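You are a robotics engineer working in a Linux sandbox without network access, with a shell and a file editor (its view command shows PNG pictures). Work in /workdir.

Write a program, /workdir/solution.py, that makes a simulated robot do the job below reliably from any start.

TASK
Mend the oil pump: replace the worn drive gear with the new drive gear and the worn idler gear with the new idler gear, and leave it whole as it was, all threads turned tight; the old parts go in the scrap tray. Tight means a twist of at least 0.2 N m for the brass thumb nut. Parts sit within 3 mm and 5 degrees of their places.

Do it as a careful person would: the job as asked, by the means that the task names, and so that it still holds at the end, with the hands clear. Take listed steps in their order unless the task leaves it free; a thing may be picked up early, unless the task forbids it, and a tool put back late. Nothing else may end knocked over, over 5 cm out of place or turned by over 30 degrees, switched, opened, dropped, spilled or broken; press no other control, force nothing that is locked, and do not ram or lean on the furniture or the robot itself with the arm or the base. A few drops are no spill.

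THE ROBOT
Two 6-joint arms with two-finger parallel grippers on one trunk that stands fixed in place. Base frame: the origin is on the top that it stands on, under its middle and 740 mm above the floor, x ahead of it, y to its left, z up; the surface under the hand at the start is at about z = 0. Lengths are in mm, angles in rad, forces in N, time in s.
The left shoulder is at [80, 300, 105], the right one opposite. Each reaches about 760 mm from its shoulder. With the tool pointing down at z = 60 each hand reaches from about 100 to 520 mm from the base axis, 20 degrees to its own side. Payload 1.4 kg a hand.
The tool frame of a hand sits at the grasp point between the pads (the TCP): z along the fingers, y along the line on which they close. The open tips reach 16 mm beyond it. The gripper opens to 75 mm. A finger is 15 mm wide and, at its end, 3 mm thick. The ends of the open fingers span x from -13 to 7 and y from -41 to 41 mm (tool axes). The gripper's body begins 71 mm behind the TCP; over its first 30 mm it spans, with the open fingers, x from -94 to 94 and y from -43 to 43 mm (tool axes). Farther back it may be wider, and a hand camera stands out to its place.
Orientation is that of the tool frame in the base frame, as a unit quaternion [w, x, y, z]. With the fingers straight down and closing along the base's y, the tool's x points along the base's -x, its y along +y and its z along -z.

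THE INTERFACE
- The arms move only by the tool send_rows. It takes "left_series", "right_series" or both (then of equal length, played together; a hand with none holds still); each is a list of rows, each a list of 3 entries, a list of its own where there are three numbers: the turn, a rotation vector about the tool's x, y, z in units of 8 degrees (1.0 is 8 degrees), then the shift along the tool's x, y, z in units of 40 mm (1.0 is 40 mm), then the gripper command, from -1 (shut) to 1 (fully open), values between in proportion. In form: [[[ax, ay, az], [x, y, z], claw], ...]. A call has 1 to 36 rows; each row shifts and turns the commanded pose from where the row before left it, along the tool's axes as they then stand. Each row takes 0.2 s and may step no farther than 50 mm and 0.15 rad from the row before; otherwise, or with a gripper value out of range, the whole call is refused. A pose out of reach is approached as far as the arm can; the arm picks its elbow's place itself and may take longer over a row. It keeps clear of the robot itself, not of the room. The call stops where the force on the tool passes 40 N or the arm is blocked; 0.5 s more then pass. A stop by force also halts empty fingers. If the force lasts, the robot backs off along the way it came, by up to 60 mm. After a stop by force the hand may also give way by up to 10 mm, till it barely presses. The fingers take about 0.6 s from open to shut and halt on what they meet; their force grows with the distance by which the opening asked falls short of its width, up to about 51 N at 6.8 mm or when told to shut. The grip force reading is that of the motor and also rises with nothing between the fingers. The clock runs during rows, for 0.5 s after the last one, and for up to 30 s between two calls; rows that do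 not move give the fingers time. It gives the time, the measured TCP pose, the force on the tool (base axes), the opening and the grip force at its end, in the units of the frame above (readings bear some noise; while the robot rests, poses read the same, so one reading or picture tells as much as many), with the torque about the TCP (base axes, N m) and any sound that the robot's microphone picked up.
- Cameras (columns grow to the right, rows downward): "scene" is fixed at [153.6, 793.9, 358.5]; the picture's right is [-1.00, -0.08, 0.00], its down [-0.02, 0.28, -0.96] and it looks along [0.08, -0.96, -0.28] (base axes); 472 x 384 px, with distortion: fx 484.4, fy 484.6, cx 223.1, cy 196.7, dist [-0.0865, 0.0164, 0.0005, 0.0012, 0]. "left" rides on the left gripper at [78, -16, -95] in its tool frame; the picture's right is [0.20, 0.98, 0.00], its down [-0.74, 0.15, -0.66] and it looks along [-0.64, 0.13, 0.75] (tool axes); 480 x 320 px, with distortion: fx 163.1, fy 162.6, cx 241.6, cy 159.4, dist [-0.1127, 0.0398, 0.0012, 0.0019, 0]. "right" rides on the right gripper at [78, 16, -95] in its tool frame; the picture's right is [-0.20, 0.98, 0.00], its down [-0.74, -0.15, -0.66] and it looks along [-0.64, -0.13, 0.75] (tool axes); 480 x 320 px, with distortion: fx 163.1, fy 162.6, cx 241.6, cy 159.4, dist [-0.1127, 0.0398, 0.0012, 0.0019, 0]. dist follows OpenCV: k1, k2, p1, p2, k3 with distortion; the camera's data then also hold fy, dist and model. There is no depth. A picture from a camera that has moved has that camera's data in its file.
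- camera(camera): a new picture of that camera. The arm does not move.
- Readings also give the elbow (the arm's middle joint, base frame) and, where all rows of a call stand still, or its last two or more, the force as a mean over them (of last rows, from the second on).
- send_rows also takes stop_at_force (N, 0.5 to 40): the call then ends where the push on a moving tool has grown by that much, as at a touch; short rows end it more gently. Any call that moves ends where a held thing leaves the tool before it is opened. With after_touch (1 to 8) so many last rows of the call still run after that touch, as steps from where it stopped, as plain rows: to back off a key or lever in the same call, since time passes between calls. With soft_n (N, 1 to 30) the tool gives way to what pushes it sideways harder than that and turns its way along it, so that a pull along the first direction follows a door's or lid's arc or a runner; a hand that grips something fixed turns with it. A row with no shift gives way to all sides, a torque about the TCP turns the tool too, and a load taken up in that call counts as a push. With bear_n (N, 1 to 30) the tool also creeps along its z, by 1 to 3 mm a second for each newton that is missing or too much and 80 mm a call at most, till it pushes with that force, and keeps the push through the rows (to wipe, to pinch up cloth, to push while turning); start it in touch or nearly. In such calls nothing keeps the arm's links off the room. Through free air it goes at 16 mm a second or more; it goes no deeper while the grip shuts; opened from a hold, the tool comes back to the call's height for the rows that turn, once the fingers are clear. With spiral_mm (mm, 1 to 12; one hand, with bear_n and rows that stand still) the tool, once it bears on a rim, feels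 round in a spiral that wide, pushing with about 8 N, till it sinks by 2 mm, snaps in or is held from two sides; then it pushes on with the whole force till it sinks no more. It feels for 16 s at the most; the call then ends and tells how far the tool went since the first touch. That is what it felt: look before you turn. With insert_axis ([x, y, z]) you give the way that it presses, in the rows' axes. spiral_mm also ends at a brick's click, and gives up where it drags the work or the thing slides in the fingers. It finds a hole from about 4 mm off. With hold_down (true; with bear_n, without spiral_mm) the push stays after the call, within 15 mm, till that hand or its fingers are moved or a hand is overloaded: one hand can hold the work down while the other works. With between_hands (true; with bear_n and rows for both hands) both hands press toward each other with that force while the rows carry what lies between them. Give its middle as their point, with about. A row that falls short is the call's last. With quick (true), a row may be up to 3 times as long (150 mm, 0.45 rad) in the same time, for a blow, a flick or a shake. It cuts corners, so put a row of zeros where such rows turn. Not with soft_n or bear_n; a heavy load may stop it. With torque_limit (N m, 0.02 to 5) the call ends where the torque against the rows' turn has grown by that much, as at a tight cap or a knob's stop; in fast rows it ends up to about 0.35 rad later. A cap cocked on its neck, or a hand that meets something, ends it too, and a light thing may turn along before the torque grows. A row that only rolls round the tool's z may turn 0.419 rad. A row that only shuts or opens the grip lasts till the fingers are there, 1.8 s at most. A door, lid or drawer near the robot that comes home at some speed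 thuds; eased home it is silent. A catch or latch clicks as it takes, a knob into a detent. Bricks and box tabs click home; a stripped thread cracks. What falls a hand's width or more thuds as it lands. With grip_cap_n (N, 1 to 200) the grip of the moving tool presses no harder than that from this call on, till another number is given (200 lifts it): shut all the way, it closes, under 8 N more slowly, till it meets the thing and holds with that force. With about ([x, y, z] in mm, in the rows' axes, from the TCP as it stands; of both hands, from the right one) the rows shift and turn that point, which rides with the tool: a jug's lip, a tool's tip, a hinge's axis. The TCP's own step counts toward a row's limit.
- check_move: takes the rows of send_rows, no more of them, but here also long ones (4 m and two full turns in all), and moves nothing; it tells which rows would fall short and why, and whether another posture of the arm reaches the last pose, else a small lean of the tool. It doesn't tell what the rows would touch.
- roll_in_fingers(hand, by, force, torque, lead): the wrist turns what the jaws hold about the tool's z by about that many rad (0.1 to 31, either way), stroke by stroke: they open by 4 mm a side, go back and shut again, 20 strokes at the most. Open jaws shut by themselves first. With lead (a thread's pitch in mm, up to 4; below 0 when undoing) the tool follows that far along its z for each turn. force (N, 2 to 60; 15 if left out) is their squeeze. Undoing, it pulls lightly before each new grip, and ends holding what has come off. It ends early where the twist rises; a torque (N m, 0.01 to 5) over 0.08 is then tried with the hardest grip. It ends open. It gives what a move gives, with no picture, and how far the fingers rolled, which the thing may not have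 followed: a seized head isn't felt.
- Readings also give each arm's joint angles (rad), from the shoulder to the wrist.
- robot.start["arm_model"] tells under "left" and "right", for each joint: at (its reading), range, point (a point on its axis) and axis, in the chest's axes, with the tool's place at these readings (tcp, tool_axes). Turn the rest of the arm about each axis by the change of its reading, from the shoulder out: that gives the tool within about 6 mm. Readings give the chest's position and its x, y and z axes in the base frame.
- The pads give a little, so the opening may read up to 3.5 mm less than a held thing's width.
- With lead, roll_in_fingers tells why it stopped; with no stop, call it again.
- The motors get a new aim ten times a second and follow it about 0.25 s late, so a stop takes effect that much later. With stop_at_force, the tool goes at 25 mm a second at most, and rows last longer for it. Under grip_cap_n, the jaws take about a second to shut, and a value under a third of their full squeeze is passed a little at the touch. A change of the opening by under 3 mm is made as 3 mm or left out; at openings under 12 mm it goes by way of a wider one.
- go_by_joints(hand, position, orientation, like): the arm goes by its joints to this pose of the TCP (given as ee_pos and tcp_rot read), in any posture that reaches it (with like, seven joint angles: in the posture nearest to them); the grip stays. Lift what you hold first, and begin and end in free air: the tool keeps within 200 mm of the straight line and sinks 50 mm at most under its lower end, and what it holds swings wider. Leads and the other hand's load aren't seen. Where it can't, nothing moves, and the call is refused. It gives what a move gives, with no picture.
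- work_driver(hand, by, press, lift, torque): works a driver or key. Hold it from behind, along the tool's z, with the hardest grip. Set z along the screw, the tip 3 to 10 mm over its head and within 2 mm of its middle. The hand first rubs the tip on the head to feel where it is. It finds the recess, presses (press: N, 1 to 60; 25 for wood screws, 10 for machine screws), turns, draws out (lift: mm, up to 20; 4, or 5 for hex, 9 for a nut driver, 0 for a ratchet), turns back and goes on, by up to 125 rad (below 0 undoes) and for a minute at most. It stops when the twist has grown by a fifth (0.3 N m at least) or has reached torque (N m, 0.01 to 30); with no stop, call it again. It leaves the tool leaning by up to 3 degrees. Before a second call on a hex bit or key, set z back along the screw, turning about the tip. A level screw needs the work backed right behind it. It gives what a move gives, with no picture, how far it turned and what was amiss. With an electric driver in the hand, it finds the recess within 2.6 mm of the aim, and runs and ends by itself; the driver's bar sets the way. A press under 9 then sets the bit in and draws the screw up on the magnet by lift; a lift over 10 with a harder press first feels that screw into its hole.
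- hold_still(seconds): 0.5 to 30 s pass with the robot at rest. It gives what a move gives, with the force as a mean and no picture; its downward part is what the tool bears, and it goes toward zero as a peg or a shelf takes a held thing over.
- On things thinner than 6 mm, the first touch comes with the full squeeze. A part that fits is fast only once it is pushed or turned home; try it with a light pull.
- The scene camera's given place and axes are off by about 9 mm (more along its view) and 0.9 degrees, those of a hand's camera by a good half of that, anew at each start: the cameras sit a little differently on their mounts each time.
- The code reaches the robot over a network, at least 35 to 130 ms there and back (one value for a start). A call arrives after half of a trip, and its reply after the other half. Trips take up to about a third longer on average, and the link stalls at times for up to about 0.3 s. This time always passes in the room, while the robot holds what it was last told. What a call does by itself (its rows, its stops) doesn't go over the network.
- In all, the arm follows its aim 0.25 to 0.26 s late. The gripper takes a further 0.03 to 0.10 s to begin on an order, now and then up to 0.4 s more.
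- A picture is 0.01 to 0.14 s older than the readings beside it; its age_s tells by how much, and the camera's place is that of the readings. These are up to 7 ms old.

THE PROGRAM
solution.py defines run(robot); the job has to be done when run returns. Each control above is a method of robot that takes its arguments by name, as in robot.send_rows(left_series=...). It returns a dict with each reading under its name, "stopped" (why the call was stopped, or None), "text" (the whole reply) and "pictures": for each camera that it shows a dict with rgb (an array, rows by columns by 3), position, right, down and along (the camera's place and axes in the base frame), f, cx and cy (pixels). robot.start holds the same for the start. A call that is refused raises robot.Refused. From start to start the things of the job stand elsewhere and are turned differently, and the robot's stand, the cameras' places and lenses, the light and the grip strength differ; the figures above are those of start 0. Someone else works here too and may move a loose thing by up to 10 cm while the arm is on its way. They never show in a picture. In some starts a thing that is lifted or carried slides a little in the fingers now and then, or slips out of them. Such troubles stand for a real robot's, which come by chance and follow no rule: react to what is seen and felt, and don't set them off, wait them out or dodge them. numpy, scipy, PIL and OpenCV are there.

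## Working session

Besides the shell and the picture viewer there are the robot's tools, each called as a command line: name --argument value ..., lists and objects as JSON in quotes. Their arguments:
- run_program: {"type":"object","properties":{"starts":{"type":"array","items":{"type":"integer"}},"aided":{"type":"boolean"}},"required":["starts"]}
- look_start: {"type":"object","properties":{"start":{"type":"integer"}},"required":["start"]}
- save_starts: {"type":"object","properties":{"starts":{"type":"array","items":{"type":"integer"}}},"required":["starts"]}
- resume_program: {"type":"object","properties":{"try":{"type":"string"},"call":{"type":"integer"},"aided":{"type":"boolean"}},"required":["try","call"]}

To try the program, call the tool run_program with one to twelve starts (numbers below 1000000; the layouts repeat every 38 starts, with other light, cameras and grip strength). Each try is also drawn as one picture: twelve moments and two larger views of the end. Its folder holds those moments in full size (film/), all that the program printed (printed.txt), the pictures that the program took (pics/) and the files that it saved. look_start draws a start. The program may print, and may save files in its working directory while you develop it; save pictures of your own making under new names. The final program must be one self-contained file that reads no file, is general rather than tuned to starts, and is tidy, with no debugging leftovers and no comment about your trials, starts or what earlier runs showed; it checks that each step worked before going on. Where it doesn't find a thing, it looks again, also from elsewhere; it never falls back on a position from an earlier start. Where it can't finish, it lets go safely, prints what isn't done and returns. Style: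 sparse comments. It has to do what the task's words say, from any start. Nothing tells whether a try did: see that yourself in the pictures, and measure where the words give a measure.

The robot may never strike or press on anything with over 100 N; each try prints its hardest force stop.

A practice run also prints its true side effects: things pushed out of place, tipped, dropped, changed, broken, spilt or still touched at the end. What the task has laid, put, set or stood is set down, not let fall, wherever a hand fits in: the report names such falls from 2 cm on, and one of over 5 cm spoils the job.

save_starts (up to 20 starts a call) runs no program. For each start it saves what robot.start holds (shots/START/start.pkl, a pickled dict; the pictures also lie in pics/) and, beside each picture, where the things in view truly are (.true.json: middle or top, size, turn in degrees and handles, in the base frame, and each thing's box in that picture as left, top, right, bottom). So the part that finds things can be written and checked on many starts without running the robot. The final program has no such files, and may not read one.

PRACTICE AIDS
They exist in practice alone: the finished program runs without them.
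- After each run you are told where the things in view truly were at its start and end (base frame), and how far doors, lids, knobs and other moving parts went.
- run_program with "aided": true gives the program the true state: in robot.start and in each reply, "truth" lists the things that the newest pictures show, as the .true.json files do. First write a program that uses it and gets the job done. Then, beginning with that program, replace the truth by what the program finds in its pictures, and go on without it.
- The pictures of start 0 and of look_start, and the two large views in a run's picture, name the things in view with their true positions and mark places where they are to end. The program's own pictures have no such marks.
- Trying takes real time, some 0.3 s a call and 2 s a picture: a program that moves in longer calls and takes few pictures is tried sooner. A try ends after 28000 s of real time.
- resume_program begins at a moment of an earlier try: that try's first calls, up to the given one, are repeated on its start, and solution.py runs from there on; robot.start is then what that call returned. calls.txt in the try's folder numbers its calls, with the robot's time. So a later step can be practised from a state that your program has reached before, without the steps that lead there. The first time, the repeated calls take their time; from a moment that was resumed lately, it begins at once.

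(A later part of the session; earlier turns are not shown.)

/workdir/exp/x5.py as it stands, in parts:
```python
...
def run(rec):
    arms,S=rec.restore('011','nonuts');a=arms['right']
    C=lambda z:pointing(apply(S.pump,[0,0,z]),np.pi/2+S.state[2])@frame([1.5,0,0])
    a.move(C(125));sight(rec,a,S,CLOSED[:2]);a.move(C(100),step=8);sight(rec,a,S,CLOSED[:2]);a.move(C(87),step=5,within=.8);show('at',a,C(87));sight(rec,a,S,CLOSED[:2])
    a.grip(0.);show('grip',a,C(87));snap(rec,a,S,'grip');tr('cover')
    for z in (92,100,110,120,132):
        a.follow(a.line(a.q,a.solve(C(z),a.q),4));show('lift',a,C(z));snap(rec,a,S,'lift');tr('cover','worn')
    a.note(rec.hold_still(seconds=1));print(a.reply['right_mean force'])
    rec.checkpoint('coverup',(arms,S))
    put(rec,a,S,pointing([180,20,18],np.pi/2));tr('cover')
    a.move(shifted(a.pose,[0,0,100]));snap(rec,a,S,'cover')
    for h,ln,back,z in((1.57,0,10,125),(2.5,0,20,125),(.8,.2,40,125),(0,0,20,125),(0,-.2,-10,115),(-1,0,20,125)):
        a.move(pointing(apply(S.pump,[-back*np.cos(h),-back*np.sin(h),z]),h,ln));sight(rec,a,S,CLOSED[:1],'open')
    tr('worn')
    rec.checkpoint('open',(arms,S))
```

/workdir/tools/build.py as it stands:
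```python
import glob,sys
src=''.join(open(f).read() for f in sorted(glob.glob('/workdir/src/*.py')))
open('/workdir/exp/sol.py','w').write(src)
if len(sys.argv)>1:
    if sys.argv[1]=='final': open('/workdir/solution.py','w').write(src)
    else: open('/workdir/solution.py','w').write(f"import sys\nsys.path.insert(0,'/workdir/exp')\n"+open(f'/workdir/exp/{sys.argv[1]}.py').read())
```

run_program --starts '[39,40,41,42,43,44]' --aided true

```text
start 39: the program ran to its end; ended at 743 s after 355 calls; force stops 0; side effects: none; picture: runs/076_start39/film.png
truly, at the start (base frame, mm): new drive gear middle [348.0, 29.0, 34.0], turned -93.0 degrees; new idler gear middle [347.0, -171.0, 25.0], turned -96.0 degrees; pump cover middle [270.0, -100.0, 79.0], turned -90.0 degrees; brass thumb nut middle [270.0, -38.0, 95.0], turned -90.0 degrees; brass thumb nut middle [270.0, -162.0, 95.0], turned -90.0 degrees; worn drive gear middle [270.0, -84.0, 69.0], turned -90.0 degrees; scrap tray top [233.0, -331.0, 4.0], turned -60.0 degrees; scrap tray middle [233.0, -331.0, 15.0], turned -60.0 degrees; leaflet middle [545.0, 32.0, 133.0], turned -109.0 degrees
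truly, at the end (base frame, mm): new drive gear middle [348.0, 29.0, 34.0], turned -93.0 degrees; new idler gear middle [336.0, -135.0, 19.0], turned -173.0 degrees; pump cover middle [368.0, -180.0, 15.0], turned -151.0 degrees; brass thumb nut middle [155.0, -75.0, 8.0], turned -113.0 degrees; brass thumb nut middle [135.0, 0.0, 8.0], turned -3.0 degrees; worn drive gear middle [270.0, -84.0, 69.0], turned -90.0 degrees; worn idler gear middle [270.0, -116.0, 60.0], turned -72.0 degrees; scrap tray top [233.0, -331.0, 4.0], turned -60.0 degrees; scrap tray middle [233.0, -331.0, 15.0], turned -60.0 degrees; leaflet middle [545.0, 32.0, 133.0], turned -109.0 degrees
Trying to take the cover off: the cover slipped out
Trying to put the cover on: cannot reach the cover
Trying to put the cover on: cannot reach the cover
Trying to put the cover on: cannot reach the cover
Trying to put the cover on: cannot reach the cover
Trying to put the cover on: cannot reach the cover
Trying to put the cover on: cannot reach the cover
Trying to put the cover on: cannot reach the cover
rounds 2

start 40: the program ran to its end; ended at 2444 s after 1194 calls; force stops 0; side effects: none; picture: runs/076_start40/film.png
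truly, at the start (base frame, mm): new drive gear middle [85.0, 141.0, 34.0], turned 33.0 degrees; new idler gear middle [96.0, -9.0, 25.0], turned 140.0 degrees; pump cover middle [170.0, -150.0, 79.0], turned -90.0 degrees; brass thumb nut middle [170.0, -88.0, 95.0], turned -90.0 degrees; brass thumb nut middle [170.0, -212.0, 95.0], turned -90.0 degrees; worn drive gear middle [170.0, -134.0, 69.0], turned -90.0 degrees; scrap tray top [272.0, -419.0, 4.0], turned -53.0 degrees; scrap tray middle [272.0, -419.0, 15.0], turned -53.0 degrees; leaflet middle [408.0, -43.0, 133.0], turned -84.0 degrees
truly, at the end (base frame, mm): new drive gear middle [84.0, 144.0, 34.0], turned 92.0 degrees; new idler gear middle [96.0, -9.0, 25.0], turned 140.0 degrees; pump cover middle [125.0, -463.0, 9.0], turned 168.0 degrees; brass thumb nut middle [318.0, -281.0, 8.0], turned -124.0 degrees; brass thumb nut middle [270.0, -85.0, 8.0], turned -141.0 degrees; worn drive gear middle [170.0, -134.0, 69.0], turned -88.0 degrees; worn idler gear middle [170.0, -166.0, 60.0], turned -72.0 degrees; scrap tray top [272.0, -419.0, 4.0], turned -53.0 degrees; scrap tray middle [272.0, -419.0, 15.0], turned -53.0 degrees; exhaust valve box middle [-90.0, -550.0, 14.0], turned -96.0 degrees
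Trying to take the cover off: the cover slipped out
Trying to put the cover on: cannot reach the cover
Trying to put the cover on: the cover slipped out
Trying to take the cover off: the cover slipped out
Trying to put the cover on: the cover slipped out
Trying to take the cover off: the cover slipped out
Trying to take the cover off: the cover slipped out
Trying to put the cover on: the cover slipped out
Trying to put the cover on: the cover slipped out
Trying to take the cover off: the cover is stuck
Trying to take the cover off: the fingers did not close on the cover
Trying to take the cover off: the cover slipped out
Trying to put the cover on: the cover slipped out
Trying to put the cover on: the cover is the other way round
Trying to put the cover on: cannot reach the cover
Trying to put the cover on: cannot reach the cover
Trying to put the cover on: cannot reach the cover
Trying to put the cover on: cannot reach the cover
Trying to put the cover on: cannot reach the cover
rounds 8

start 41: the program ran to its end; ended at 1106 s after 546 calls; force stops 0; side effects: none; picture: runs/076_start41/film.png
truly, at the start (base frame, mm): new drive gear middle [296.0, 327.0, 34.0], turned 125.0 degrees; new idler gear middle [44.0, 84.0, 25.0], turned 158.0 degrees; pump cover middle [220.0, -50.0, 79.0], turned -90.0 degrees; brass thumb nut middle [220.0, 12.0, 95.0], turned -90.0 degrees; brass thumb nut middle [220.0, -112.0, 95.0], turned -90.0 degrees; worn drive gear middle [220.0, -34.0, 69.0], turned -90.0 degrees; scrap tray top [356.0, -298.0, 4.0], turned -72.0 degrees; scrap tray middle [356.0, -298.0, 15.0], turned -72.0 degrees; leaflet middle [513.0, 37.0, 133.0], turned -90.0 degrees
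truly, at the end (base frame, mm): new drive gear middle [296.0, 327.0, 34.0], turned 125.0 degrees; new idler gear middle [44.0, 84.0, 25.0], turned 158.0 degrees; pump cover middle [53.0, -160.0, 9.0], turned -32.0 degrees; brass thumb nut middle [166.0, 108.0, 8.0], turned -88.0 degrees; brass thumb nut middle [349.0, -143.0, 8.0], turned -65.0 degrees; worn drive gear middle [220.0, -34.0, 69.0], turned -90.0 degrees; worn idler gear middle [220.0, -66.0, 60.0], turned -72.0 degrees; scrap tray top [356.0, -298.0, 4.0], turned -72.0 degrees; scrap tray middle [356.0, -298.0, 15.0], turned -72.0 degrees; exhaust valve box middle [-40.0, -450.0, 14.0], turned -96.0 degrees
Trying to take the cover off: the cover slipped out
Trying to put the cover on: cannot reach the cover
Trying to put the cover on: the cover slipped out
Trying to take the cover off: the cover slipped out
Trying to put the cover on: cannot reach the cover
Trying to put the cover on: the cover slipped out
Trying to put the cover on: the left hand would have no way back
Trying to put the cover on: the left hand would have no way back
Trying to put the cover on: the right arm was stopped: out of reach
Trying to put the cover on: the right arm was stopped: out of reach
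Trying to put the cover on: cannot reach the cover
rounds 4

start 42: the program ran to its end; ended at 2058 s after 998 calls; force stops 0; side effects: none; picture: runs/076_start42/film.png
truly, at the start (base frame, mm): new drive gear middle [445.0, -9.0, 34.0], turned -60.0 degrees; new idler gear middle [435.0, 191.0, 25.0], turned -113.0 degrees; pump cover middle [320.0, -150.0, 79.0], turned -90.0 degrees; brass thumb nut middle [320.0, -88.0, 95.0], turned -90.0 degrees; brass thumb nut middle [320.0, -212.0, 95.0], turned -90.0 degrees; worn drive gear middle [320.0, -134.0, 69.0], turned -90.0 degrees; scrap tray top [236.0, -354.0, 4.0], turned -88.0 degrees; scrap tray middle [236.0, -354.0, 15.0], turned -88.0 degrees; leaflet middle [616.0, -80.0, 133.0], turned -84.0 degrees
truly, at the end (base frame, mm): new drive gear middle [445.0, -9.0, 34.0], turned -60.0 degrees; new idler gear middle [435.0, 191.0, 25.0], turned -113.0 degrees; pump cover middle [371.0, -252.0, 15.0], turned -153.0 degrees; worn drive gear middle [320.0, -134.0, 69.0], turned -87.0 degrees; worn idler gear middle [320.0, -166.0, 60.0], turned -73.0 degrees; scrap tray top [236.0, -354.0, 4.0], turned -88.0 degrees; scrap tray middle [236.0, -354.0, 15.0], turned -88.0 degrees; leaflet middle [616.0, -80.0, 133.0], turned -84.0 degrees; exhaust valve box middle [60.0, -550.0, 14.0], turned -96.0 degrees
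Trying to take the cover off: the cover slipped out
Trying to put the cover on: cannot reach the cover
Trying to put the cover on: the cover slipped out
Trying to take the cover off: the cover slipped out
Trying to put the cover on: the cover slipped out
Trying to take the cover off: the cover slipped out
Trying to put the cover on: the cover slipped out
Trying to put the cover on: cannot reach the cover
Trying to put the cover on: the cover slipped out
Trying to take the cover off: the cover slipped out
Trying to put the cover on: cannot reach the cover
Trying to put the cover on: cannot reach the cover
Trying to put the cover on: the cover slipped out
Trying to put the cover on: the cover slipped out
Trying to take the cover off: the cover slipped out
rounds 9

start 43: the program ran to its end; ended at 2351 s after 806 calls; force stops 0; side effects: none; picture: runs/076_start43/film.png
truly, at the start (base frame, mm): new drive gear middle [436.0, 199.0, 34.0], turned -85.0 degrees; new idler gear middle [208.0, -112.0, 25.0], turned 48.0 degrees; pump cover middle [320.0, -150.0, 79.0], turned -90.0 degrees; brass thumb nut middle [320.0, -88.0, 95.0], turned -90.0 degrees; brass thumb nut middle [320.0, -212.0, 95.0], turned -90.0 degrees; worn drive gear middle [320.0, -134.0, 69.0], turned -90.0 degrees; scrap tray top [252.0, -371.0, 4.0], turned -120.0 degrees; scrap tray middle [252.0, -371.0, 15.0], turned -120.0 degrees; leaflet middle [572.0, -133.0, 133.0], turned -70.0 degrees; exhaust valve box middle [60.0, -550.0, 14.0], turned -96.0 degrees
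truly, at the end (base frame, mm): new drive gear middle [436.0, 199.0, 34.0], turned -85.0 degrees; new idler gear middle [109.0, -103.0, 19.0], turned -75.0 degrees; pump cover middle [224.0, -144.0, 9.0], turned -103.0 degrees; brass thumb nut middle [210.0, -28.0, 8.0], turned -61.0 degrees; brass thumb nut middle [135.0, -70.0, 8.0], turned -32.0 degrees; worn drive gear middle [320.0, -134.0, 69.0], turned -90.0 degrees; worn idler gear middle [320.0, -166.0, 60.0], turned -72.0 degrees; scrap tray top [252.0, -371.0, 4.0], turned -120.0 degrees; leaflet middle [572.0, -133.0, 133.0], turned -70.0 degrees; scrap tray middle [252.0, -371.0, 15.0], turned -120.0 degrees
Trying to take the cover off: the cover slipped out
Trying to put the cover on: cannot reach the cover
Trying to put the cover on: the cover slipped out
Trying to take the cover off: the cover slipped out
Trying to put the cover on: cannot reach the cover
Trying to put the cover on: cannot reach the cover
Trying to put the cover on: cannot reach the cover
Trying to put the cover on: cannot reach the cover
Trying to put the cover on: cannot reach the cover
Trying to put the cover on: cannot reach the cover
Trying to put the cover on: cannot reach the cover
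rounds 4

start 44: the program ran to its end; ended at 2449 s after 993 calls; force stops 1, the hardest at 40 N; side effects: none; picture: runs/076_start44/film.png
truly, at the start (base frame, mm): new drive gear middle [214.0, 126.0, 34.0], turned -66.0 degrees; new idler gear middle [303.0, 17.0, 25.0], turned 162.0 degrees; pump cover middle [320.0, -150.0, 79.0], turned -90.0 degrees; brass thumb nut middle [320.0, -88.0, 95.0], turned -90.0 degrees; brass thumb nut middle [320.0, -212.0, 95.0], turned -90.0 degrees; worn drive gear middle [320.0, -134.0, 69.0], turned -90.0 degrees; scrap tray top [286.0, -469.0, 4.0], turned -113.0 degrees; leaflet middle [587.0, -204.0, 133.0], turned -111.0 degrees; scrap tray middle [286.0, -469.0, 15.0], turned -113.0 degrees; exhaust valve box middle [60.0, -550.0, 14.0], turned -96.0 degrees
truly, at the end (base frame, mm): new drive gear middle [259.0, 67.0, 19.0], turned 101.0 degrees; new idler gear middle [303.0, 17.0, 25.0], turned 162.0 degrees; pump cover middle [237.0, -135.0, 9.0], turned -104.0 degrees; brass thumb nut middle [199.0, -103.0, 8.0], turned -81.0 degrees; brass thumb nut middle [306.0, -309.0, 8.0], turned -109.0 degrees; worn drive gear middle [320.0, -134.0, 69.0], turned -90.0 degrees; worn idler gear middle [320.0, -166.0, 60.0], turned -72.0 degrees; scrap tray top [286.0, -469.0, 4.0], turned -113.0 degrees; scrap tray middle [286.0, -469.0, 15.0], turned -113.0 degrees; leaflet middle [587.0, -204.0, 133.0], turned -111.0 degrees; exhaust valve box middle [60.0, -550.0, 14.0], turned -96.0 degrees
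Trying to take the cover off: the cover slipped out
Trying to put the cover on: the right arm was stopped: stopped in row 1 (right hand): the force on the tool passed its limit at 40 N (the readings are from after the stop); the commanded pose is now the measured one
Trying to put the cover on: the cover slipped out
Trying to put the cover on: the cover slipped out
Trying to put the cover on: the cover slipped out
Trying to put the cover on: cannot reach the cover
Trying to take the cover off: the cover slipped out
Trying to put the cover on: cannot reach the cover
Trying to put the cover on: cannot reach the cover
Trying to put the cover on: cannot reach the cover
Trying to put the cover on: cannot reach the cover
Trying to put the cover on: cannot reach the cover
Trying to put the cover on: cannot reach the cover
Trying to put the cover on: cannot reach the cover
rounds 4
```

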